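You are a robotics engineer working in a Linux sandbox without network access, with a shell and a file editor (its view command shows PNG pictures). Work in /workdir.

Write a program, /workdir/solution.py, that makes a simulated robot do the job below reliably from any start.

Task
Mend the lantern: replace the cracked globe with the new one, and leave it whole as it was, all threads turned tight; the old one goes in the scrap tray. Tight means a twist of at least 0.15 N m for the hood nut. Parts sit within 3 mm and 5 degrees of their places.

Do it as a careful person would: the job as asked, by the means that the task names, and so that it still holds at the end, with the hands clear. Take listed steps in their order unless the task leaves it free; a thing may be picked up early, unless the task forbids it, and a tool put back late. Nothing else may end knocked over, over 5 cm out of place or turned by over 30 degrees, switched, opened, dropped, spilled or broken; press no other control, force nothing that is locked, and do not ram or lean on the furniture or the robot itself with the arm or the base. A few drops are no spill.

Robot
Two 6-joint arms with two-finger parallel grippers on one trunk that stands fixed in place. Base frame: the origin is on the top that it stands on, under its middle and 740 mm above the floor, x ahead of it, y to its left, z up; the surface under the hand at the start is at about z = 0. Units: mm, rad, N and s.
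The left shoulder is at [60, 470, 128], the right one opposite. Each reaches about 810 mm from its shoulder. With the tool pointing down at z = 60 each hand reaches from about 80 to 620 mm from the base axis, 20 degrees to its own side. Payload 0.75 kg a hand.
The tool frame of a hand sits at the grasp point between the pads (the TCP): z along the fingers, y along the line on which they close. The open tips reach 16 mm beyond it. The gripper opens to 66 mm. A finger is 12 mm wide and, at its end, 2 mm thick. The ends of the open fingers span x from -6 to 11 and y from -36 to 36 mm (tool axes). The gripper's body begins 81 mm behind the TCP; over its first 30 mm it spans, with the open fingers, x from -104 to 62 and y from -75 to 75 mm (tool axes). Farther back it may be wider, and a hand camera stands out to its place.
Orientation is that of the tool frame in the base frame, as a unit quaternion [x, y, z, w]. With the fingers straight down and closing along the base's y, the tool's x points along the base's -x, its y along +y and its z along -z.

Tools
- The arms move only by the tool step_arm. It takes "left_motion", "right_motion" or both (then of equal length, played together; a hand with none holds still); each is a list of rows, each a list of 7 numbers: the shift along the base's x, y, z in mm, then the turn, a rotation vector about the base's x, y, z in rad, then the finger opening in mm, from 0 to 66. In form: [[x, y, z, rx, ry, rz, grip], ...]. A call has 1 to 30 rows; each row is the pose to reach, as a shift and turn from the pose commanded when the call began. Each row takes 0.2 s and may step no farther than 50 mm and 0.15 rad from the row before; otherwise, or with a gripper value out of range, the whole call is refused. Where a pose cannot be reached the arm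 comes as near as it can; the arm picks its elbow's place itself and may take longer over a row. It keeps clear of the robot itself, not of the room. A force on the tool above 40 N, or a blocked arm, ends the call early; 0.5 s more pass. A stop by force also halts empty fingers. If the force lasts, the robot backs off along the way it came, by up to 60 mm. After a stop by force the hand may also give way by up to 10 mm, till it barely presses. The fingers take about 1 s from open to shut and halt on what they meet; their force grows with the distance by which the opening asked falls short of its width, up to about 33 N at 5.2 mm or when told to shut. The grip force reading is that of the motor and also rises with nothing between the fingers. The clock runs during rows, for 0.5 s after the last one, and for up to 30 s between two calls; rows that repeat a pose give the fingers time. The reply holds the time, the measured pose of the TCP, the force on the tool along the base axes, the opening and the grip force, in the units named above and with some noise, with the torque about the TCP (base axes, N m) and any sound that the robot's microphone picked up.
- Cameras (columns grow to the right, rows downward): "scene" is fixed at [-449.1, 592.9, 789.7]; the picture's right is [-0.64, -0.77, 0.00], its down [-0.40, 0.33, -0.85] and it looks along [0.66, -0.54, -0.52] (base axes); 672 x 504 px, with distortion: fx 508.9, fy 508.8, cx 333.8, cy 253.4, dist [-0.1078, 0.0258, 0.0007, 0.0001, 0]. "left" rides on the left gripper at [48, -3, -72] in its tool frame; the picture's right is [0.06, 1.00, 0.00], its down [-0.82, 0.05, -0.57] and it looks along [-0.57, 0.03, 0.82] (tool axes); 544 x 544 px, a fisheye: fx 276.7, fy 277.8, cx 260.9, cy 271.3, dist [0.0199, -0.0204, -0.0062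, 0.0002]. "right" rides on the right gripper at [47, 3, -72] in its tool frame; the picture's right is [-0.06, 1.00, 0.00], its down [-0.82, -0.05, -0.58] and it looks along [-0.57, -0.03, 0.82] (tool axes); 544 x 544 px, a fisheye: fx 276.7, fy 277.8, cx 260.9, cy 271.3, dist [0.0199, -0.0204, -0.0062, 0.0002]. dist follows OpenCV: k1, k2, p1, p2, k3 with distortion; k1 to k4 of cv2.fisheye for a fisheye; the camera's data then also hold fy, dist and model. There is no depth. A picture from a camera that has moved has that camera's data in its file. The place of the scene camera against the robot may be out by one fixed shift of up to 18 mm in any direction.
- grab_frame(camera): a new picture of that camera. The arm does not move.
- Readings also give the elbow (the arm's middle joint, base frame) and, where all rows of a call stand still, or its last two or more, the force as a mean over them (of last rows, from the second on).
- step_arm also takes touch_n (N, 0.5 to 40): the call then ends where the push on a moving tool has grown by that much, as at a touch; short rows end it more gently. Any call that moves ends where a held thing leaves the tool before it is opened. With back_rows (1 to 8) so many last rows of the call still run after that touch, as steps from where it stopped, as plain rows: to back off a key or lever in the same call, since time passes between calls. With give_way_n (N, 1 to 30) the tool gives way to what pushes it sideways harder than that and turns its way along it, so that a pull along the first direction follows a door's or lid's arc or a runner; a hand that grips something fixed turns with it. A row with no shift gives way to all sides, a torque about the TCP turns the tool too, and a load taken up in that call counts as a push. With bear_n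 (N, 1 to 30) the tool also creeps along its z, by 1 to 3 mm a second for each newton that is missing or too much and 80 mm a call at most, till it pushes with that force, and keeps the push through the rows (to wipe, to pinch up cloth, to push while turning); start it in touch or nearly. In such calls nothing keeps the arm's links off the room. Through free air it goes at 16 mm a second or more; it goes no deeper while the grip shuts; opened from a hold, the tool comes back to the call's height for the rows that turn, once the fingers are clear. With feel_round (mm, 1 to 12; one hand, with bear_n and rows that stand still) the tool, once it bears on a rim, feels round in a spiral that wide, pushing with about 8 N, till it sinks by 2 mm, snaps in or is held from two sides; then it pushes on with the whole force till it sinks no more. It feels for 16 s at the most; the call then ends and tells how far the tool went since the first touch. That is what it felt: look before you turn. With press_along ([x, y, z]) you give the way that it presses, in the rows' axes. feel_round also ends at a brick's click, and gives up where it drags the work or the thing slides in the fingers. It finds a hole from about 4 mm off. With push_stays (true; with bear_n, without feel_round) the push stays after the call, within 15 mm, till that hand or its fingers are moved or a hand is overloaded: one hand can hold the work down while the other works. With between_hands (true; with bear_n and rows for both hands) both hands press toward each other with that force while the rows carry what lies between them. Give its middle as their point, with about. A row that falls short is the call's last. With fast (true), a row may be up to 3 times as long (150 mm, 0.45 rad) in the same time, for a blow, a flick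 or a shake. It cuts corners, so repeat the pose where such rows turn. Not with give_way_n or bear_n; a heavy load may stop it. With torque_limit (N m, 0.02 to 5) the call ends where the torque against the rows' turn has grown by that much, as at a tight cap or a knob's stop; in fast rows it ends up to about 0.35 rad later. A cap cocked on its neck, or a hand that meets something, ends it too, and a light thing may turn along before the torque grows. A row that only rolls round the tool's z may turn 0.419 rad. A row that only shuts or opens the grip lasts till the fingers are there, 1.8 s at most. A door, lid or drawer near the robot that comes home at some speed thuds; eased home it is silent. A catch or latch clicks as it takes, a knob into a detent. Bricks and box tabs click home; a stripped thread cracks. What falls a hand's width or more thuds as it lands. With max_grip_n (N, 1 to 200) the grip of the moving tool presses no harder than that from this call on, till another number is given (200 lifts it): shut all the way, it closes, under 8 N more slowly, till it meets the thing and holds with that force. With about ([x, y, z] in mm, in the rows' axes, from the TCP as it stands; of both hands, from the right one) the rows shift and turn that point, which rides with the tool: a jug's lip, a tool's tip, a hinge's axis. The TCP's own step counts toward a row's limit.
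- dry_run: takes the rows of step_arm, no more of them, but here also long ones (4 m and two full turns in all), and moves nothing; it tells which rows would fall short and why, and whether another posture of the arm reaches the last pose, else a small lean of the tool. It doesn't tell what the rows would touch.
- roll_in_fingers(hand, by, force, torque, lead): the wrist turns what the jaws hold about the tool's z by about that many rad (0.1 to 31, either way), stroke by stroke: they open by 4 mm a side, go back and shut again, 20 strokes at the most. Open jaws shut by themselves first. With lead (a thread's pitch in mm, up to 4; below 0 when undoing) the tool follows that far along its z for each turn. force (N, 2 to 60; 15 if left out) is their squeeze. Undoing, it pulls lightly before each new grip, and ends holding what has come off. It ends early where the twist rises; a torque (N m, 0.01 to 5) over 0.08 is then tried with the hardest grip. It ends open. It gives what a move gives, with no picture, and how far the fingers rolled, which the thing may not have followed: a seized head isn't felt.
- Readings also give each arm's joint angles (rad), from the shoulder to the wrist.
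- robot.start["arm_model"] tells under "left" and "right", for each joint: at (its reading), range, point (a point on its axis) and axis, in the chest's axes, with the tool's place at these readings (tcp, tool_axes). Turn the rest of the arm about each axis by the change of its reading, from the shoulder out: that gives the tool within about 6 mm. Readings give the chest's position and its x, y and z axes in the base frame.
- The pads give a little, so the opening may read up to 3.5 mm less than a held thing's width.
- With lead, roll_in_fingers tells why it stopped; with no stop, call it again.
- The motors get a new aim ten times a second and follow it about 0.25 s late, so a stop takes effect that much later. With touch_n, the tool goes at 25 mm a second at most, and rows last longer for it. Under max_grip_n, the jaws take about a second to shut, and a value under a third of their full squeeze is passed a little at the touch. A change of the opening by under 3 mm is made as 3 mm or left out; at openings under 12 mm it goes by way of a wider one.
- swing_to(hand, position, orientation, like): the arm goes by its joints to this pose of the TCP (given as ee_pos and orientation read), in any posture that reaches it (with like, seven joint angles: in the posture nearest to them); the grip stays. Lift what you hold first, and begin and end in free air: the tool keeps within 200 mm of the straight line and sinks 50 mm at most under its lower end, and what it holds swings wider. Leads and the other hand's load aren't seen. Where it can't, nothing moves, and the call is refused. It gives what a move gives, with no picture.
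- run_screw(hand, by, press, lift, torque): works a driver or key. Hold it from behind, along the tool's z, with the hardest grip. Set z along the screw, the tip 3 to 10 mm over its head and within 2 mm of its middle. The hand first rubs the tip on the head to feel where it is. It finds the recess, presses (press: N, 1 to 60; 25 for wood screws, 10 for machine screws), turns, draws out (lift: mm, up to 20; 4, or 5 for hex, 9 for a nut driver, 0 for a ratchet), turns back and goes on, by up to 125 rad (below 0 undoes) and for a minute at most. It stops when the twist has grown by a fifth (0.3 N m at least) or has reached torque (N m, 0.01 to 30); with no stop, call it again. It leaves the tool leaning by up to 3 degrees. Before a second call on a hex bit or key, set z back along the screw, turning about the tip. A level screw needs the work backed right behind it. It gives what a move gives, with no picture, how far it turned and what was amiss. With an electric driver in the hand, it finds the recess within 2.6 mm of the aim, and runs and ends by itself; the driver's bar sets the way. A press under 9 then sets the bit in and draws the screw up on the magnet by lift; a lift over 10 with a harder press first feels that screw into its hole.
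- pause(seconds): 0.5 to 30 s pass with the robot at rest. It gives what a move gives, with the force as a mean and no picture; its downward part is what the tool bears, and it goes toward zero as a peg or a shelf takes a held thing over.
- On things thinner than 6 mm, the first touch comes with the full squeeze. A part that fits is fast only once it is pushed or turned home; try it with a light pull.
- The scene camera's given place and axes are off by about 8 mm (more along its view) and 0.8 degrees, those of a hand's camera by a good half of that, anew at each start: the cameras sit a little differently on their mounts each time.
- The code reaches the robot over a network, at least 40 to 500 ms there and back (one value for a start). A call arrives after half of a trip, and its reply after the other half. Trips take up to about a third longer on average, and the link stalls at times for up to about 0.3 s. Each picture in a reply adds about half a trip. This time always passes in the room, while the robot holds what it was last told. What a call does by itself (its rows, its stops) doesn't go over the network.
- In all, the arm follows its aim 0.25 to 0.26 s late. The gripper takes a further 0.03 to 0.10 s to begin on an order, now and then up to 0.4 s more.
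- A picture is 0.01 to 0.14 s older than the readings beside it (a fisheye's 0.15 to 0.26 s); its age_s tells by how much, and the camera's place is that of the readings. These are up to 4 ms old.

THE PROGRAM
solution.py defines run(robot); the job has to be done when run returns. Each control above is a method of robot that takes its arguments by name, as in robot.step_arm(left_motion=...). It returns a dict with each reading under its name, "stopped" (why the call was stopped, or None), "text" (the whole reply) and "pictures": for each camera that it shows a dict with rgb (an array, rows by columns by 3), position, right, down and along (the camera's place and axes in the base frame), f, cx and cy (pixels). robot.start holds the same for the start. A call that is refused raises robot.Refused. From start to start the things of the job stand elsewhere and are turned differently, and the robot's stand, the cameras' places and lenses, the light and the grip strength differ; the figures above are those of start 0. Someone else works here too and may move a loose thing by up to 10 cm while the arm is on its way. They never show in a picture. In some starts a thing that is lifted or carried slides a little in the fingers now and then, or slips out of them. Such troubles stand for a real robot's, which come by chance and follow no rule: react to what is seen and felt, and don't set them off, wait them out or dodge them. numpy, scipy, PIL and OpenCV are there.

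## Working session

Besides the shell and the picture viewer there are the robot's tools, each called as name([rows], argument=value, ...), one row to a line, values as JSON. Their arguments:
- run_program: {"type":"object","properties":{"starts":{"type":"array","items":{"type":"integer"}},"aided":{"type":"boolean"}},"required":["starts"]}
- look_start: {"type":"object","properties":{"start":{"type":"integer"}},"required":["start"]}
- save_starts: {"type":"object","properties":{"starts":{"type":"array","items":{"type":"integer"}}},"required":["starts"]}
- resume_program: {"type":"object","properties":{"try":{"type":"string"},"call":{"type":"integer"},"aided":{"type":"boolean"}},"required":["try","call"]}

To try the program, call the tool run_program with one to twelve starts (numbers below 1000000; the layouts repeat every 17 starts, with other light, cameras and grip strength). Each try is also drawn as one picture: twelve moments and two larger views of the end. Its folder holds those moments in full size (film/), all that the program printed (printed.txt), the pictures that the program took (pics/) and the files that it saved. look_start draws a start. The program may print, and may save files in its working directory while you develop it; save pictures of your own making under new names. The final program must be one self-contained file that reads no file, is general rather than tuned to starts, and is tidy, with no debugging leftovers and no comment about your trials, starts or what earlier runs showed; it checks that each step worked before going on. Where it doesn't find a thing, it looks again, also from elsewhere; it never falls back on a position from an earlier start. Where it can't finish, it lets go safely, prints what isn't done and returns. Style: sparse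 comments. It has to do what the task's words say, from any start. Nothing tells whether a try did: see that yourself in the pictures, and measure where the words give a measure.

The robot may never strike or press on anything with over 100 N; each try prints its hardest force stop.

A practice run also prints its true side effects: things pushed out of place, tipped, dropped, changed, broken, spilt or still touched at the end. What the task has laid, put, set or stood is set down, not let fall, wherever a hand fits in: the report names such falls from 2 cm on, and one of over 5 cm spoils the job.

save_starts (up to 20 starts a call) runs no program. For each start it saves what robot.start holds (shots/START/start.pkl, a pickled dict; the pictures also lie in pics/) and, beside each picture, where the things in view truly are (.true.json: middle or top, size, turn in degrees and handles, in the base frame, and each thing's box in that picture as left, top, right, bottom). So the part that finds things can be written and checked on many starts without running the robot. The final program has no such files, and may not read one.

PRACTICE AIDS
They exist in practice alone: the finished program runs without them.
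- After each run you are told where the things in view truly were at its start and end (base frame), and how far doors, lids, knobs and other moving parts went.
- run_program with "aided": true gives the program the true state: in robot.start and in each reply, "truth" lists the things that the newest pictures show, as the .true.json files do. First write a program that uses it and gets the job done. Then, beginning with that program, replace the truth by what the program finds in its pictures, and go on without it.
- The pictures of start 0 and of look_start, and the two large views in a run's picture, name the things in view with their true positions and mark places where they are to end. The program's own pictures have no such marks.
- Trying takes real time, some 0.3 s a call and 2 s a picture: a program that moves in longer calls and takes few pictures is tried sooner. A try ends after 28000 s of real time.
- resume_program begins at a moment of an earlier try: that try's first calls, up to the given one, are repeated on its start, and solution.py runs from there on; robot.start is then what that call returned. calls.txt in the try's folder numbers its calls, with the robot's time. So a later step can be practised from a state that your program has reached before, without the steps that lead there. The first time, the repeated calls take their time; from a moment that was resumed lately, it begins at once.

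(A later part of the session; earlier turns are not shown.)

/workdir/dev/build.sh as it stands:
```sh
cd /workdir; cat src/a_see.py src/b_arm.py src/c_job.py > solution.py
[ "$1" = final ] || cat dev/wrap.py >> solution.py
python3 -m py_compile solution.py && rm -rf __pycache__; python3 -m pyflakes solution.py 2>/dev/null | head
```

```bash
cd /workdir; cat src/c_job.py
```

```text
# ---------------------------------------------------------------- the job

@dataclass(eq=False)
class Part:
    """A loose part. Its top and grasp point lie above its foot; on the lantern, its foot rests at seat,
    or at catch if it is off centre. The hand may be tilted by most_tilt when it lays the part on the table."""
    name: str
    kind: Kind
    width: float
    opening: float
    force: float
    top: float
    grasp: float
    seat: float
    catch: float
    most_tilt: float = 62 * DEG
    best_tilt: float = 0.0

    def middle(self, place):
        return place.foot + place.axis * self.top / 2

    def facing(self, place, tool):
        """A globe's ends are alike, so its top is taken to be the end that faces the hand."""
        return end_for_end(self.kind.pieces, place) if not self.kind.hollow and place.axis @ tool @ [0.3, 0, 1] > 0 else place

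    def pinch_point(self, place):
        """Where the fingers point at. They take it near their tips."""
        return place.foot + place.axis * (self.grasp - PINCH) if stands(place) else self.middle(place)


NUT_PART = Part("nut", NUT_KIND, 23.4, 46, 20, 20, 20, THREAD_TOP, ROD_TOP, 55 * DEG)
HOOD_PART = Part("hood", HOOD_KIND, 35, 58, 18, 32, 33, HOOD_SEAT, 208)
OLD_GLOBE = Part("cracked globe", OLD_KIND, 57.5, 66, 12, 70, 52, GLOBE_SEAT, 132.5)
NEW_GLOBE = Part("new globe", NEW_KIND, 57.5, 66, 12, 70, 52, GLOBE_SEAT, 132.5, best_tilt=16 * DEG)

TABLE_MIDDLE = np.array([250.0, 0, 0])
CELL = 8.0
PLAN = np.stack(np.meshgrid(np.arange(-320, 800, CELL), np.arange(-840, 840, CELL), [0.0], indexing="ij"), -1)[:, :, 0]
HAND = np.array([*product(np.linspace(-104, 62, 7), np.linspace(-75, 75, 7), (-81, -130, -180)),
                 *product((-10, 10), (-45, -30, 30, 45), (0, -40))])
LOOKOUTS = [(280, 15), (280, 45), (280, 72), (400, 72), (400, 50), (400, 25), (280, 105), (280, 145), (280, -25)]
AIMS = [(0, 0), (0, 2.5), (0, -2.5), (2.5, 0), (-2.5, 0), (3, 3), (-3, -3), (3, -3), (-3, 3)]
FULL_ROLL, SCREW_HEIGHT, SCREW_REACH, SCREW_OPENING = 2.95, 243.0, 472.0, 56.0
UNDO_STROKES, FREE_STROKES, TWIST = 8, 7, 0.25
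MOST_STEPS, MOST_REPEATS = 60, 5


def value_at(plan, points):
    return ndimage.map_coordinates(plan, np.moveaxis((points - PLAN[0, 0])[..., :2], -1, 0) / CELL, order=1)


def crowding_of(skyline, point, tool):
    """How many points of the hand would run into something at that pose."""
    points = point + HAND @ tool.T
    return (value_at(skyline, points) > points[:, 2]).sum()


def sits_home(part, place):
    return place.foot[2] < (part.seat + part.catch) / 2 and place.axis[2] > 0.995


class Job:
    def __init__(self, robot):
        self.robot, self.arms = robot, [Arm(robot, side) for side in ("right", "left")]
        self.fitter = self.tray = None
        self.fitted, self.places, self.lost = [OLD_GLOBE, HOOD_PART, NUT_PART], {}, {}
        self.threaded, self.scrapped, self.tight = True, False, False
        self.idle_torques, self.shifted = [], np.zeros(3)
        self.free = np.zeros(PLAN.shape[:2], bool)

    # ---- looking

    def look(self, arm):
        view = arm.look()
        if arm.part:
            view.hide(arm.part.kind.pieces, arm.load)
        return view

    def lookouts(self, arm):
        """Pictures from a few places high over the arm's side of the table."""
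        for distance, heading in LOOKOUTS:
            self.take_turn(arm)
            arm.travel(arm.station(distance, heading * DEG, 350))
            yield self.look(arm)

    def views_round(self, arm, place, offsets=((-20, 0), (-90, 110), (-90, -110), (70, 110), (70, -110))):
        """Pictures from high over a place, at these offsets (out, across) from it."""
        for out, across in offsets:
            point = place + arm.basis(place) @ [out, across * np.sign(arm.shoulder[1]), SAFE_HEIGHT]
            distance = apart(point, arm.shoulder)
            point = point + arm.out(point) * (np.clip(distance, 200, 520) - distance)
            if norm(point[:2]) > 150:
                self.take_turn(arm)
                arm.travel(point)
                yield self.look(arm)

    def note_free(self, view):
        self.free |= (view.plan(green(view.image), 0, PLAN)[0] > 0.5) & (apart(PLAN, view.eye) < 450)

    def lantern_kind(self):
        for part, kind in ((HOOD_PART, HOODED_KIND), (OLD_GLOBE, SOOTY_KIND), (NEW_GLOBE, GLAZED_KIND)):
            if part in self.fitted:
                return kind
        return BARE_KIND

    def sight_lantern(self, view, within=130):
        arm, kind = view.arm, self.lantern_kind()
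        near = arm.lantern if within < 200 else TABLE_MIDDLE
        fit = view.find(kind, near, within)
        if not fit or fit.shares[0] < 0.3:
            guess = (fit.foot + 200 * fit.axis) * FLAT if fit else near
            fit = view.fit(kind.pieces, Place(guess, UP), (4, 0.7, 0.05), (12, 6, 4, 2))
            fit = fit if convinces(fit, kind) else None
        if fit:
            arm.take_bearing(view, fit)
        return fit

    def seek_lantern(self, arm):
        views = chain(self.views_round(arm, arm.lantern, ((-120, 100), (-120, -100))), self.lookouts(arm))
        if not any(self.sight_lantern(view, 450) for view in views):
            raise Trouble("the lantern is not in sight")

    def survey(self, count=3):
        """Finds the lantern, the new globe, the tray and the free table, with more pictures if need be."""
        globes, trays, lantern = [], [], None
        for arm in self.arms:
            views = list(islice(self.lookouts(arm), count))
            arm.mount = fit_mount(arm.lens, arm.mount, views[:3])
            for view in views:
                view.update()
                if self.sight_lantern(view, 450):
                    lantern = arm.lantern
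            for view in views:
                view.update()
                self.note_free(view)
                globes.append(view.find(NEW_KIND, TABLE_MIDDLE, 480))
                trays.append(view.find_tray(TABLE_MIDDLE, 480))
            self.park(arm)
        globes = [fit for fit in globes if fit]
        score, self.tray = max(trays, key=lambda tray: tray[0])
        if lantern is None or not globes or score < 0.45:
            if count < 6:
                return self.survey(6)
            raise Trouble("the lantern, the new globe or the scrap tray is not in sight")
        self.places[NEW_GLOBE] = max(globes, key=lambda fit: fit.count).foot * FLAT
        for arm in self.arms:
            if not arm.lantern.any():
                arm.lantern = lantern
        self.fitter = min(self.arms, key=lambda arm: apart(arm.shoulder, lantern))

    def face_lantern(self, arm, offset, tilt, within=1.0):
        """Brings the hand to an offset (out, across, up) from the lantern, as that is seen from there."""
        arm.doubt[4:, 4:] += 4 * np.eye(2)
        for _ in range(6):
            before = np.r_[arm.lantern[:2], arm.rise / 2, arm.slack[:2] * 60]
            point = arm.lantern + arm.basis(arm.lantern) @ offset
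            if norm(point - arm.goal[0]) > 25:
                arm.travel(point + 15 * UP, tilt)
            arm.settle(point, arm.tilt_for(point + 15 * UP, tilt), within=0.7 * within)
            view = self.look(arm)
            if not self.sight_lantern(view):
                self.seek_lantern(arm)
            elif norm(np.r_[arm.lantern[:2], arm.rise / 2, arm.slack[:2] * 60] - before) < within:
                return view
        raise Trouble("the lantern does not stay in place")

    def approach_lantern(self, arm):
        """Looks at the lantern from a safe height before the hand comes near."""
        self.take_turn(arm)
        if apart(arm.goal[0], arm.lantern) > 10:
            self.face_lantern(arm, (-70, 0, 292), 0, 5)

    def check_hold(self, arm):
        """Measures how the held part sits in the fingers, and returns the picture."""
        view = arm.look()
        fit = view.follow(arm.part.kind, arm.load)
        if fit.shares.max() > 0.45:
            arm.hold = Place((fit.foot - view.tcp) @ view.tool, fit.axis @ view.tool)
        view.hide(arm.part.kind.pieces, arm.load)
        return view

    def locate(self, arm, part, place):
        """Finds a part again at its place. If it has gone from there, it is lost."""
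        view = self.look(arm)
        if stands(place) and place.foot[2] < 25:
            fit = view.find(part.kind, place.foot * FLAT, 130)
        else:
            fit = view.follow(part.kind, place)
        if not fit or fit.shares.max() < 0.35 or apart(fit.foot, place.foot) > 30:
            self.lose(part, (fit or place).foot)
            raise Trouble(f"the {part.name} is no longer where it was")
        return fit

    def lose(self, part, point):
        self.fitted = [other for other in self.fitted if other is not part]
        self.places.pop(part, None)
        self.lost[part] = point * FLAT

    def locate_tray(self, arm):
        for view in self.views_round(arm, self.tray, ((-40, 150), (-40, -150), (-130, 150), (-130, -150), (50, 150))):
            score, middle = view.find_tray(self.tray, 140)
            if score > 0.55:
                self.tray = middle
                return
        raise Trouble("the scrap tray is not in sight")

    # ---- planning

    def park(self, arm):
        arm.travel(arm.station(250, 8 * DEG, 360))

    def take_turn(self, arm):
        for other in self.arms:
            if other is not arm and other.goal[0][2] < 355:
                self.park(other)

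    def holder(self, part):
        return next((arm for arm in self.arms if arm.part is part), None)

    def open_table(self):
        """The cells that were seen to be free, or hold only things that are known."""
        known = [(self.tray, 105), (self.fitter.lantern, 100)] + [(place, 55) for place in self.places.values()]
        return ndimage.binary_closing(np.any([self.free] + [apart(PLAN, place) < size for place, size in known], 0), iterations=2)

    def skyline(self):
        """How high things reach over each cell. Whatever unknown thing stands ahead of the robot counts as tall."""
        unknown = ~self.open_table() & (PLAN[..., 0] > 100)
        for place, size in [(arm.shoulder, 210) for arm in self.arms] + [(place, 60) for place in self.lost.values()]:
            unknown &= apart(PLAN, place) > size
        things = [(self.fitter.lantern, 62, 90), (self.fitter.lantern, 48, ROD_TOP)]
        things += [(place, extent(part.kind.pieces)[0] + 6, part.top) for part, place in self.places.items()]
        return np.max([unknown * SAFE_HEIGHT] + [(apart(PLAN, place) < size) * height for place, size, height in things], 0)

    def clear_height(self, arm, point):
        """How high the empty hand has to pass on its way to that point."""
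        way = np.array([goal[0] for goal in arm.path(arm.goal, (point, 0, 0, 0))])
        return min(SAFE_HEIGHT, self.skyline()[(apart(PLAN[:, :, None], way) < 200).any(-1)].max() + 130)

    def leeway(self, points, from_lantern=160, from_parts=105):
        """How much room is left over round a hand that goes down to the table at these points."""
        gaps = [(self.tray, 145), (self.fitter.lantern, from_lantern), (0 * UP, 160)]
        gaps += [(place, from_parts) for place in self.places.values()]
        room = value_at(CELL * ndimage.distance_transform_edt(self.open_table()), points) - 120
        return np.min([room, points[..., 0]] + [apart(points, place) - gap for place, gap in gaps], 0)

    def best_spot(self, leeway, arms, reach, pull=0.02):
        """The spot with enough leeway, in reach of these arms, that is nearest to the lantern."""
        for arm in arms:
            leeway = np.min([leeway, apart(PLAN, arm.shoulder) - 210, reach - apart(PLAN, arm.shoulder)], 0)
        score = np.minimum(leeway, 10) - pull * apart(PLAN, self.fitter.lantern)
        return PLAN[np.unravel_index(score.argmax(), score.shape)]

    def room_for(self, *arms):
        return self.best_spot(self.leeway(PLAN), arms, 470 if len(arms) == 1 else 590)

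    def way_for(self, part, feet, lantern):
        """The arm and the tilt that best serve a part at these places and, if asked, on the lantern; or None."""
        ways = []
        for arm in self.arms:
            points = [foot + UP * (part.grasp + up) for foot in feet for up in (0, 50)]
            high = [arm.lantern + UP * (ROD_TOP + 26 + part.grasp)] * lantern
            for tilt in np.arange(0, 52, 2) * DEG:
                room = min([arm.clearance(point, tilt) for point in points] + [70])
                if room > 42 and all(arm.reaches(point, tilt) for point in points + high):
                    spans, bends = np.transpose([arm.posture(point, tilt) for point in points + high])
                    strain = 0.3 * max(0, spans.max() - 540) + 100 * max(0, 0.2 - bends.min())
                    ways.append((room - strain - 30 * abs(tilt - part.best_tilt), arm, tilt))
        return max(ways, key=lambda way: way[0])[1:] if ways else None

    # ---- moving parts

    def take(self, part, feet, lantern=False):
        """Gets a part into a hand that can bring it to these places and, if asked, onto the lantern. Where no hand
        can, the part is only brought to a spot from which it can be done, and no arm is returned."""
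        if arm := self.holder(part):
            return arm
        fitted = part in self.fitted
        start, fetch = ([], self.lift_off) if fitted else ([self.places[part]], self.pick_up)
        if way := self.way_for(part, start + feet, lantern or fitted):
            if lantern and way[0] is not self.fitter:
                self.approach_lantern(way[0])
            fetch(part, *way)
            return way[0]
        for spot in (self.room_for(self.fitter), self.room_for(*self.arms)):
            way = self.way_for(part, start + [spot], fitted)
            if way and self.way_for(part, feet + [spot], lantern):
                fetch(part, *way)
                return self.set_down(way[0], spot)
        raise Trouble(f"no arm can move the {part.name}")

    def lift_off(self, part, arm, tilt):
        """Takes the uppermost part off the lantern."""
        arm.open(part.opening)
        self.approach_lantern(arm)
        above = part.seat + part.top + 26
        if apart(arm.goal[0], arm.lantern) > 10:
            arm.move(arm.lantern + UP * max(above + 15, 268), tilt)
        self.face_lantern(arm, (0, 0, above), tilt)
        arm.sink_to(part.seat + part.grasp)
        arm.grasp(part, Place(arm.lantern + UP * part.seat, UP))
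        self.fitted.remove(part)
        arm.draw(arm.carrying(arm.lantern + UP * (ROD_TOP + 16))[0][2])
        if part is NUT_PART and self.lantern_hangs(self.check_hold(arm)):
            arm.draw(part.seat + part.grasp)
            arm.open(part.opening)
            self.fitted.append(part)
            self.threaded = True
            raise Trouble("the nut is still on its thread")

    def lantern_hangs(self, view):
        low, high = (view.fit(HOODED_LANTERN, Place(view.arm.lantern + UP * z, UP), (4, 2, 2), (8, 4, 2)) for z in (0, 24))
< truncated lines 314-421 >
...    return there

    def take_perched(self, part):
        """Whether a part has fallen onto the lantern. It is taken off unless it sits in its place."""
        arm, tilt = self.way_for(part, [], True) or (self.fitter, 0)
        arm.open(part.opening)
        view = next(self.views_round(arm, arm.lantern, [(-30, 0)]))
        fits = [view.follow(part.kind, Place(arm.lantern + UP * z, UP)) for z in (part.seat, part.catch, ROD_TOP)]
        fit = max(fits, key=lambda fit: fit.count)
        if not (convinces(fit, part.kind) and stands(fit) and fit.foot[2] > part.seat - 10):
            return False
        if sits_home(part, fit):
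            self.fitted.append(part)
        else:
            self.seize(arm, part, fit, tilt)
            arm.draw(arm.carrying(arm.lantern + UP * (ROD_TOP + 16))[0][2])
        return True

    def sight_fallen(self, view, part, near, within):
        self.note_free(view)
        view.hide(self.lantern_kind().pieces + TUBE, Place(view.arm.lantern, UP))
        for other, foot in self.places.items():
            view.hide(other.kind.pieces, Place(foot, UP))
        return view.find_fallen(part.kind, near, within, None if part is NEW_GLOBE else self.tray)

    def inspect(self, part, spot, view):
        """Looks closely for a lost part at a spot, and picks it up unless it stands well. Returns whether it was there."""
        arm, place = min(self.arms, key=lambda arm: apart(arm.shoulder, spot)), Place(spot, UP)
        for _ in range(4):
            near_lantern = apart(spot, arm.lantern) < 170
            grip = self.grip_for(arm, part, place, view, 2 if near_lantern else 10)
            if not grip and near_lantern:
                leeway = np.minimum(self.leeway(PLAN, -99, 165), apart(PLAN, spot) - 180)
                self.carry_lantern(self.best_spot(leeway, [self.fitter], SCREW_REACH, 0.2) - self.fitter.lantern)
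                grip = self.grip_for(arm, part, place, view, 10)
            if not grip:
                return False
            arm.slant_in(part.pinch_point(place), grip, self.clear_height(arm, spot), part.top + 65)
            view, expected = self.look(arm), place
            if not (place := self.sight_fallen(view, part, spot, 45)):
                return False
            self.lost[part] = spot = part.middle(place) * FLAT
            self.scrapped |= part is OLD_GLOBE and stands(place) and apart(spot, self.tray) < 40
            if stands(place) and (self.is_handy(part, spot) or part is OLD_GLOBE and self.scrapped):
                self.places[part] = self.lost.pop(part)
                return True
            place = part.facing(place, view.tool)
            if place.axis @ part.facing(expected, view.tool).axis > 0.98:
                break
        self.seize(arm, part, place, *grip)
        return True

    def is_handy(self, part, spot):
        """Whether a part that stands at this spot can be picked up in the usual way."""
        way = self.way_for(part, [spot], True) or self.way_for(part, [spot], False)
        if not way or apart(spot, self.tray) < 110 or norm(spot) < 150 or spot[0] < -20:
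            return False
        return not crowding_of(self.skyline(), spot + UP * part.grasp, way[0].tool_frame(spot, way[1]))

    def grip_for(self, arm, part, place, view, most_crowding):
        """The tilt, roll and lean with which a fallen part is best taken, so as to be stood up; or None.
        A nut that lies against something may be taken by its ends."""
        self.take_turn(arm)
        arm.slant_out()
        arm.open(part.opening)
        view.hide(part.kind.pieces, place)
        point, skyline, covered, grips = part.pinch_point(place), self.skyline(), 1 - green(view.image), []
        for pitch, yaw in product(np.arange(-40, 51, 10) * DEG, np.linspace(-FULL_ROLL, FULL_ROLL, 31)):
            tool = turn(UP * yaw) @ arm.tool_frame(point, pitch)
            tilt, roll, lean = arm.angles_of(point, tool)
            axis = part.facing(place, tool).axis @ tool
            by_ends = part is NUT_PART and abs(axis[1]) > 0.94
            if abs(axis[1]) > 0.2 and not by_ends or not arm.reaches(point, tilt) or arm.clearance(point, tilt, lean) < 42:
                continue
            if (crowding := crowding_of(skyline, point + PINCH * UP, tool)) <= most_crowding:
                tips = point * FLAT + np.outer([-1, -0.8, 0.8, 1], tool[:, 1]) * (part.opening / 2 + 4)
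                left_over = max(0, upright_tilt(axis) - part.most_tilt, -3 * (upright_tilt(axis) + 30 * DEG)) / DEG
                cost = 10 * crowding + 150 * view.plan(covered, 0, tips[None])[0].mean() + 25 * abs(pitch) + 2 * abs(roll)
                grips.append((cost + (75 + 50 * norm(axis[::2]) if by_ends else left_over + 50 * abs(axis[1])), tilt, roll, lean))
        over = self.clear_height(arm, point)
        return next((grip for _, *grip in sorted(grips) if arm.can_slant_in(point, grip, over)), None)

    def lay_down(self, arm):
        """Puts the held part down in the clear, as nearly upright as the wrist allows, and lets it tip onto its foot."""
        part, needed = arm.part, upright_tilt(arm.hold.axis) * (abs(arm.hold.axis[1]) < 0.7)
        tilt, roll = max(needed, -30 * DEG), 0.0
        if needed > 5 * DEG:
            tilt, roll = -min(needed, part.most_tilt), np.copysign(FULL_ROLL, arm.goal[2])
        wrists = PLAN + 150 * unit((PLAN - arm.shoulder) * FLAT) * np.sin(-tilt)
        spot = self.best_spot(np.minimum(self.leeway(PLAN), self.leeway(wrists)), [arm], 470 + 150 * tilt)
        arm.travel(spot + UP * (part.top + 50), tilt, roll)
        self.check_hold(arm)
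        foot, axis = arm.load
        height = rest_height(part.kind.pieces, axis)
        arm.settle(arm.goal[0] + UP * (height + 18 - foot[2]), tilt, roll, within=2)
        if not arm.touch_down(height):
            raise Trouble(f"the {part.name} does not come to rest")
        self.let_go(arm, 130)
        self.lose(part, spot)

    # ---- the nut's thread

    def carry_lantern(self, way):
        """Moves the lantern by its nut or, if that is off, by what shows of its rod."""
        arm = self.fitter
        width, height = NUT_PART.width if NUT_PART in self.fitted else ROD_WIDTH, NUT_SEAT + 17
        if HOOD_PART not in self.fitted:
            width, height = TUBE_WIDTH, HOOD_SEAT + 26
        arm.open(NUT_PART.opening)
        self.approach_lantern(arm)
        tilt = max(arm.tilt_for(arm.lantern + shift + 270 * UP, 0) for shift in (0, way))
        arm.move(arm.lantern + UP * 275, tilt)
        self.face_lantern(arm, (0, 0, height), tilt)
        if abs(arm.shut(30) - width) > 5:
            raise Trouble("the lantern is not between the fingers")
        point, start = arm.goal[0], arm.pose[0]
        try:
            arm.plumb(point[2] + 20, 3)
            arm.follow([(point + 20 * UP + way * f, tilt, 0, 0) for f in np.linspace(0, 1, int(norm(way) / 4) + 2)])
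            arm.plumb(point[2], 2)
        finally:
            moved = (arm.pose[0] - start) * FLAT
            self.shifted = self.shifted + moved
            for each in self.arms:
                each.lantern = each.lantern + moved
        arm.open(NUT_PART.opening)
        arm.plumb(275)
        if not self.sight_lantern(self.look(arm)):
            raise Trouble("the lantern is not where it was put")

    def bring_in_reach(self, margin=0):
        """Carries the lantern, if need be, just so near that the wrist can stand straight over it."""
        arm = self.fitter
        if apart(arm.lantern, arm.shoulder) > SCREW_REACH + margin:
            self.carry_lantern(arm.out(arm.lantern) * (SCREW_REACH - 15 - apart(arm.lantern, arm.shoulder)))

    def over_nut(self):
        arm = self.fitter
        arm.open(SCREW_OPENING)
        self.approach_lantern(arm)
        if apart(arm.goal[0], arm.lantern) > 10:
            arm.move(arm.lantern + UP * 275)
        self.face_lantern(arm, (0, 0, SCREW_HEIGHT), 0)
        return arm

    def grip_nut(self, arm, roll, force, press):
        """Rolls the open hand back, shuts it on the nut and bears down, which keeps the lantern from turning along."""
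        arm.roll(roll)
        if not self.sight_lantern(self.look(arm)) or apart(arm.lantern, arm.pose[0]) > 12:
            raise Trouble("the lantern has moved from under the hand")
        point = arm.lantern + UP * SCREW_HEIGHT
        for _ in range(3):
            if norm((point - arm.pose[0]) * [1, 1, 0.6]) < 1.5:
                break
            arm.nudge(point)
        if abs(arm.shut(force) - NUT_PART.width) > 5:
            self.lose(NUT_PART, arm.lantern)
            raise Trouble("the nut is not between the fingers")
        arm.plumb(arm.pose[0][2] - press)

    def free_nut(self, arm):
        arm.plumb(arm.pose[0][2] - 1)
        arm.open(SCREW_OPENING)
        arm.plumb(SCREW_HEIGHT)

    def unscrew(self):
        self.approach_lantern(self.fitter)
        self.bring_in_reach()
        arm = self.over_nut()
        self.grip_nut(arm, 0.4, 40, 10)
        arm.roll(-0.4, 0.1)
        self.free_nut(arm)
        for _ in range(UNDO_STROKES):
            self.grip_nut(arm, 2.75, 20, 5)
            arm.roll(-2.75)
            self.free_nut(arm)
        arm.roll(0)
        self.threaded, self.idle_torques = False, []

    def screw_on(self):
        arm = self.over_nut()
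        self.threaded = True
        while len(self.idle_torques) < FREE_STROKES:
            self.grip_nut(arm, -2.6, 15, 5)
            try:
                arm.roll(2.6, 0.4 if self.idle_torques else 0.2)
            finally:
                self.idle_torques.append(arm.torque)
            self.free_nut(arm)
        for _ in range(6):
            self.grip_nut(arm, -1.5, 40, 7)
            tight = self.tighten(arm, np.median(self.idle_torques))
            self.free_nut(arm)
            if tight:
                break
        arm.roll(0)
        arm.plumb(275)
        self.tight = tight and not self.nut_stands_proud(self.look(arm))
        if not self.tight:
            self.unscrew()
            self.take(NUT_PART, [], True)
            raise Trouble("the nut did not come down tight on the hood")

    def nut_stands_proud(self, view):
        if not (lantern := self.sight_lantern(view)):
            raise Trouble("the lantern is not in sight")
        limit = Place(lantern.foot + lantern.axis * (NUT_SEAT + THREAD_TOP) / 2, lantern.axis)
        fit = view.fit(NUT_CROWN, limit, (1, 6, 0.5), (10, 6, 4, 2))
        return fit.shares[0] > 0.25 and fit.foot[2] > limit.foot[2]

    def tighten(self, arm, idle):
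        """One stroke in short steps. Returns whether the twist rose far enough above that of the nut running free."""
        while arm.torque - idle < 0.09:
            if arm.goal[2] > 1.5:
                return False
            arm.roll(arm.goal[2] + 0.2)
        arm.plumb(arm.goal[0][2] - 4)
        twists = [0.0]
        for _ in range(8):
            arm.roll(arm.goal[2] + 0.06)
            twists.append(arm.torque - idle)
            if min(twists[-2:]) > TWIST:
                return True
        return sorted(twists)[-3] > 0.8 * TWIST

    # ---- the steps

    def lay_aside(self, part):
        if arm := self.take(part, [self.room_for(self.fitter)]):
            self.set_down(arm, self.room_for(arm))

    def spot_in_tray(self, arm):
        return self.tray - 8 * arm.out(self.tray) + 4 * UP

    def scrap_old_globe(self):
        arm = self.take(OLD_GLOBE, [self.spot_in_tray(self.fitter)])
        if not arm:
            return
        self.locate_tray(arm)
        spot = self.spot_in_tray(arm)
        arm.travel(*arm.carrying(spot + 50 * UP))
        if self.look(arm).share(grey, spot, 38) < 0.7:
            raise Trouble("the scrap tray is not under the cracked globe")
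        self.set_down(arm, spot)
        view = self.look(arm)
        self.scrapped = view.share(sooty, spot + 66 * UP, 26) > 0.35 or view.find(OLD_KIND, spot, 30) is not None
        if not self.scrapped:
            self.lose(OLD_GLOBE, spot)
            raise Trouble("the cracked globe is not seen in the tray")

    def fit(self, part):
        if part is NUT_PART and not self.holder(part):
            self.bring_in_reach(25)
        if arm := self.take(part, [], True):
            self.put_on(arm, part)

    def carry_back(self):
        self.carry_lantern(-self.shifted)

    def next_step(self):
        if not self.fitter:
            return self.survey
        for part in self.lost:
            return partial(self.retrieve, part)
        if NEW_GLOBE not in self.fitted:
            if self.threaded:
                return self.unscrew
            for part in (NUT_PART, HOOD_PART):
                if part not in self.places:
                    return partial(self.lay_aside, part)
            if not self.scrapped:
                return self.scrap_old_globe
        for part in (NEW_GLOBE, HOOD_PART, NUT_PART):
            if part not in self.fitted:
                return partial(self.fit, part)
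        if not self.tight:
            return self.screw_on
        return self.carry_back if norm(self.shifted) > 15 else None

    def back_off(self, arm):
        """Opens a hand that carries nothing, and brings the arm up out of the way."""
        if arm.lost_part:
            self.lose(arm.part, arm.load.foot)
            arm.part = None
        if not arm.part:
            arm.open(np.clip(arm.gap + 20, NUT_PART.opening, 66))
        if self.fitter and apart(arm.goal[0], arm.lantern) < 60:
            arm.draw(max(arm.goal[0][2], ROD_TOP + 16 + (arm.part.grasp if arm.part else 20)))
        self.park(arm)

    def mend(self):
        troubles, setbacks = (Trouble, self.robot.Refused), []
        for _ in range(MOST_STEPS):
            if not (step := self.next_step()):
                break
            try:
                step()
            except troubles as trouble:
                print(f"Setback: {trouble}.")
                setbacks.append(str(trouble))
                for arm in self.arms * 2:
                    with suppress(*troubles):
                        self.back_off(arm)
                if setbacks.count(setbacks[-1]) == MOST_REPEATS:
                    break
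        for arm in self.arms * 2:
            with suppress(*troubles):
                if arm.part:
                    self.lay_down(arm)
                self.back_off(arm)

    def not_done(self):
        steps = [("the cracked globe is not in the scrap tray", self.scrapped)]
        steps += [(f"the {part.name} is not on the lantern", part in self.fitted) for part in (NEW_GLOBE, HOOD_PART, NUT_PART)]
        steps += [("the nut is not tightened", self.tight), ("the lantern is not back in its place", norm(self.shifted) <= 15)]
        return [text for text, done in steps if not done]


def run(robot):
    job = Job(robot)
    job.mend()
    left = job.not_done()
    print("Not done: " + "; ".join(left) + "." if left else "The lantern is mended.")
```

```bash
cd /workdir; sed -n 310,425p src/c_job.py; cp -r src dev/src_071; bash dev/build.sh; tail -n 90 solution.py
```

```text
            raise Trouble("the nut is still on its thread")

    def lantern_hangs(self, view):
        low, high = (view.fit(HOODED_LANTERN, Place(view.arm.lantern + UP * z, UP), (4, 2, 2), (8, 4, 2)) for z in (0, 24))
        return convinces(high, HOODED_KIND) and high.foot[2] > 14 and high.count > low.count

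    def pick_up(self, part, arm, tilt):
        self.take_turn(arm)
        arm.open(part.opening)
        arm.travel(self.places[part] + UP * (part.top + 100), tilt)
        self.seize(arm, part, self.locate(arm, part, Place(self.places[part], UP)), tilt)

    def seize(self, arm, part, place, *angles):
        """Closes in on a part by sight, grasps it and lifts it a little."""
        sideways = arm.tool_frame(place.foot, *angles)[:, 0]
        shift = -10 * max(0, sideways[2]) * unit(sideways * FLAT)
        for _ in range(5):
            point = part.pinch_point(place)
            above = point + shift + arm.up * (PINCH + part.top - part.grasp + 24 + 10 * (not stands(place)))
            arm.move(above + 15 * arm.up, *angles)
            arm.settle(above, *arm.goal[1:])
            place = self.locate(arm, part, place)
            if norm((part.pinch_point(place) - point) * [1, 1, 0.4]) < 1.5:
                arm.sink_to(part.pinch_point(place)[2] + PINCH)
                arm.grasp(part, place)
                self.places.pop(part, None)
                arm.plumb(arm.goal[0][2] + 40)
                self.check_hold(arm)
                return
        raise Trouble(f"the {part.name} cannot be picked up")

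    def set_down(self, arm, foot):
        """Stands the held part at foot, by touch."""
        part, start = arm.part, arm.goal[0]
        straight_off = apart(start, arm.lantern) < 30 and apart(start, foot) < 230
        arm.travel(*arm.carrying(foot + 40 * UP), over=start[2] if straight_off else SAFE_HEIGHT)
        self.check_hold(arm)
        arm.settle(*arm.carrying(foot + 16 * UP), within=1.5)
        if not arm.touch_down(foot[2]):
            raise Trouble(f"the {part.name} does not come to rest")
        self.places[part] = arm.load.foot * FLAT
        self.let_go(arm, foot[2] + part.top + 60)

    def let_go(self, arm, height):
        arm.plumb(arm.goal[0][2] + 4)
        arm.open(arm.part.opening)
        arm.draw(height)

    def put_on(self, arm, part):
        """Lowers the held part over the rod, and tries again a little aside wherever it catches."""
        clear = ROD_TOP + 14
        for aim in AIMS:
            point, tilt = arm.carrying(arm.lantern + UP * clear)
            for across in (70, -70) if part is HOOD_PART else (0,):
                self.face_lantern(arm, (0, across, point[2]), tilt, 3)
            self.check_hold(arm)
            offset = arm.basis(arm.lantern) @ [*aim, 0]
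            point, tilt = arm.carrying(arm.lantern + offset + UP * clear)
            arm.move(point + 15 * UP, tilt)
            arm.settle(point, tilt, within=1)
            start = part.catch + 10
            arm.draw(arm.carrying(arm.lantern + UP * start)[0][2])
            for _ in range(2):
                view = self.check_hold(arm)
                if part is not HOOD_PART:
                    self.sight_lantern(view)
                point, tilt = arm.carrying(arm.lantern + offset + UP * start)
                if apart(point, arm.pose[0]) < 0.7:
                    break
                arm.settle(point, tilt, lead=3)
            rests = arm.touch_down(part.seat)
            self.check_hold(arm)
            if rests and arm.load.foot[2] < (part.seat + part.catch) / 2:
                self.let_go(arm, 275)
                if part is not NUT_PART and not self.is_seated(arm, part):
                    self.lose(part, arm.lantern)
                    raise Trouble(f"the {part.name} does not sit in its place")
                self.fitted.append(part)
                return
            arm.draw(arm.carrying(arm.lantern + UP * clear)[0][2])
        raise Trouble(f"the {part.name} does not go on")

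    def is_seated(self, arm, part):
        fit = self.look(arm).fit(part.kind.pieces, Place(arm.lantern + UP * part.seat, UP), (3, 3, 3), (10, 6, 4, 2))
        return fit.shares.max() > 0.35 and sits_home(part, fit)

    # ---- parts that have fallen or were moved

    def retrieve(self, part):
        near = self.lost[part]
        if arm := self.holder(part):
            return self.lay_down(arm)
        if apart(near, self.fitter.lantern) < 150 and (self.feel_nut() if part is NUT_PART else self.take_perched(part)):
            del self.lost[part]
            return
        arms, tried = sorted(self.arms, key=lambda arm: apart(arm.shoulder, near)), []
        for view in chain(self.views_round(arms[0], near), *map(self.lookouts, arms)):
            place = self.sight_fallen(view, part, view.eye, 400)
            if place and all(apart(part.middle(place), spot) > 15 for spot in tried):
                tried.append(part.middle(place) * FLAT)
                if self.inspect(part, tried[-1], view):
                    return
        raise Trouble(f"the {part.name} is not in sight or not within reach")

    def feel_nut(self):
        """Whether the nut has fallen back onto the rod."""
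        arm = self.over_nut()
        if there := abs(arm.shut(10) - NUT_PART.width) < 5:
            self.fitted.append(NUT_PART)
        arm.open(SCREW_OPENING)
        arm.plumb(275)
        return there

    def take_perched(self, part):
        """Whether a part has fallen onto the lantern. It is taken off unless it sits in its place."""
        arm, tilt = self.way_for(part, [], True) or (self.fitter, 0)
                    Dev.drops[0][2]-=1
                    if Dev.drops[0][2]<0:
                        k=int(Dev.drops.pop(0)[1]*len(rows)); g=min(66,arm.part.width+7)
                        s.r.step_arm(**{key:rows[:k]+[r[:6]+[g] for r in rows[k:k+3]]}); Dev.calls+=1
                        rep=s.r.step_arm(**{key:[[0,0,0,0,0,0,0]]}); Dev.calls+=1; s.note(rep); say('!! dropped at',rep[arm.side+'_ee_pos'])
                        return dict(rep,stopped='dev drop')
            rep=getattr(s.r,name)(**kw); Dev.calls+=1; s.note(rep)
            if rep.get('stopped') or rep.get('sound'): say('!!',name,rep.get('stopped'),rep.get('sound'))
            for l in rep.get('text','').split('\n'):
                if name!='dry_run' and any(w in l for w in('heard','short by')): say('!! text',l[:300])
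            return rep
        return f
def state(a):
    p,R=a.pose; g=a.goal; r=a.reply; h=a.side
    return (f"goal {g[0]} t{g[1]/DEG:.0f} r{g[2]:.2f} off {(p-g[0])@a.basis(p)} rot {turn_vector(R@a.tool_frame(*g).T)@a.basis(p)/DEG} trim {a.trim} gap {a.gap}"
            f" F {r[h+'_ft_force']} Tz {r[h+'_wrist_torque'][2]} #{Dev.calls}")
def trace(cls,name,after=None,enter=False):
    fn=getattr(cls,name)
    @functools.wraps(fn)
    def w(s,*a,**k):
        if enter: say('>',name,*map(short,a),k or '')
        Dev.depth+=enter
        try: r=fn(s,*a,**k)
        finally: Dev.depth-=enter
        if after:
            m=after(s,a,r)
            if m: say(name,m)
        return r
    setattr(cls,name,w)
def _view(v,a,r):
    v.no=len(Dev.views); os.makedirs('im',exist_ok=True); cv2.imwrite(f'im/{v.no:03d}.png',a[1]['rgb'][:,:,::-1])
    Dev.views.append(dict(side=v.arm.side,reading=v.reading,gap=v.gap,gains=v.arm.gains,time=Dev.now,truth={k:(o.get('centre',o.get('top')),o.get('tilt'),o.get('yaw')) for k,o in Dev.truth.items()},fits=[],held=(v.arm.part.name,tuple(v.arm.hold)) if v.arm.part else None)); _upd(v,a,r)
def _upd(v,a,r):
    if hasattr(v,'no'): Dev.views[v.no].update(mount=v.arm.mount,slack=v.arm.slack,rise=v.arm.rise)
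def _name(p): return next(k for k,x in globals().items() if x is p)
def _fit(v,a,r): Dev.views[v.no]['fits'].append((_name(a[0]),tuple(a[1]),a[2:],tuple(r)))
def _tr(n):
    o=Dev.truth.get(n); return f"true {o.get('centre',o.get('top'))} tilt {o.get('tilt')}" if o else ''
def install():
    trace(View,'__init__',_view); trace(View,'update',_upd); trace(View,'fit',_fit)
    trace(View,'find',lambda v,a,r:f'v{v.no} {_name(a[0])} {short(r)}')
    trace(View,'find_fallen',lambda v,a,r:f'v{v.no} {_name(a[0])} {r and r.foot} {r and r.axis.round(2).tolist()}')
    trace(View,'find_tray',lambda v,a,r:f'v{v.no} {short(r)} {_tr("scrap tray")}')
    trace(Arm,'take_bearing',lambda s,a,r:f'{s.side[0]} slack {s.slack/DEG} rise {s.rise:.1f} lantern {s.lantern[:2]} {_tr("cracked globe")}')
    for n in('follow','roll','shut','open'): trace(Arm,n,lambda s,a,r:s.side[0]+' '+state(s))
    for n in('settle','draw','travel'): trace(Arm,n,None,True)
    trace(Job,'check_hold',lambda s,a,r:f'v{len(Dev.views)-1} {short(Fit(*max(Dev.views[-1]["fits"],key=lambda f:f[3][3])[3]))} hold {a[0].hold and a[0].hold.foot} {a[0].hold and np.array(a[0].hold.axis)/DEG}')
    for n,f in list(vars(Job).items()):
        if callable(f) and n not in('__init__','look','lookouts','views_round','leeway','best_spot','not_done','check_hold','sight_lantern','locate','take_turn','lantern_kind','holder','next_step','spot_in_tray','mend','note_free','open_table','skyline','sight_fallen','clear_height','approach_lantern'):
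            trace(Job,n,(lambda s,a,r:short(r)) if n in('room_for','way_for','grip_for','is_handy','is_seated','nut_stands_proud','feel_nut') else None,True)
    trace(Arm,'touch_down',lambda s,a,r:f'{r} foot {s.load.foot} lantern {s.lantern[:2]}')
    trace(Job,'next_step',lambda s,a,r:checkpoint(s,r))
    trace(Job,'__init__',lambda s,a,r:setattr(Dev,'job',s))
    ti=Trouble.__init__
    Trouble.__init__=lambda s,m:(say('!! TROUBLE',m),ti(s,m))[1]
    fm=fit_mount
    def fm2(*a):
        r=fm(*a); say('mount',r[1]); return r
    globals()['fit_mount']=fm2
def job_state(j):
    nm=lambda p:p and p.name
    A=[{k:(nm(v) if k=='part' else tuple(v) if isinstance(v,Place) else v) for k,v in vars(a).items() if k not in('robot','lens','reply')} for a in j.arms]
    J={k:v for k,v in vars(j).items() if k not in('arms','robot')}
    J.update(fitter=j.fitter and j.arms.index(j.fitter),fitted=[p.name for p in j.fitted],places={p.name:v for p,v in j.places.items()},lost={p.name:v for p,v in j.lost.items()})
    return dict(A=A,J=J,calls=Dev.calls,start=Dev.start,time=Dev.now)
def checkpoint(j,r):
    if j.fitter: pickle.dump(job_state(j),open(f'ck_{Dev.calls}.pkl','wb'))
    f=getattr(r,'func',r); return f'CK {Dev.calls} {f and f.__name__} {short(getattr(r,"args",""))}'
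def resumed(robot,S):
    now=robot.start; robot.start=S['start']; j=Job(robot); P={p.name:p for p in(NUT_PART,HOOD_PART,OLD_GLOBE,NEW_GLOBE)}; P[None]=None
    for a,d in zip(j.arms,S['A']):
        vars(a).update(d); a.goal=(*a.goal,0.0)[:4]; a.up=d.get('up',UP); a.part=P[d['part']]; a.hold=d['hold'] and Place(*d['hold'])
    J=S['J']; vars(j).update(J); j.fitter=j.arms[J['fitter']]; j.fitted=[P[n] for n in J['fitted']]; j.places={P[n]:v for n,v in J['places'].items()}; j.lost={P[n]:v for n,v in J.get('lost',{}).items()}
    if j.free.shape!=PLAN.shape[:2]:
        f=np.zeros(PLAN.shape[:2],bool); f[15:15+j.free.shape[0],17:17+j.free.shape[1]]=j.free; j.free=f
    Dev.calls=S['calls']; Dev.start=S['start']
    return j
RESUME=None
real_run=run
def run(robot):
    Dev.tr=open('trace.txt','w'); install(); t0=time.time()
    st=dict(robot.start); st['pictures']={c:dict(p,rgb=p['rgb'][:2,:2]) for c,p in (st.get('pictures') or {}).items()}; Dev.start=st
    if RESUME:
        import base64,zlib; S=min((pickle.loads(zlib.decompress(base64.b64decode(x))) for x in RESUME),key=lambda S:sum(norm(a['reading'][0]-robot.start[a['side']+'_ee_pos']) for a in S['A'])+abs(S.get('time',robot.start['time'])-robot.start['time'])); r=Rec(robot); j=resumed(r,S); st=Dev.start
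        Job.__init__=lambda s,robot:vars(s).update(vars(j)) or setattr(Dev,'job',s)
    try: real_run(Rec(robot))
    except Exception as e:
        say(traceback.format_exc()); print('FAILED',repr(e)[:300])
    finally:
        pickle.dump(dict(start=st,views=Dev.views),open('log.pkl','wb')); print(f'sim {Dev.now:.0f} real {time.time()-t0:.0f} calls {Dev.calls} views {len(Dev.views)}')
```

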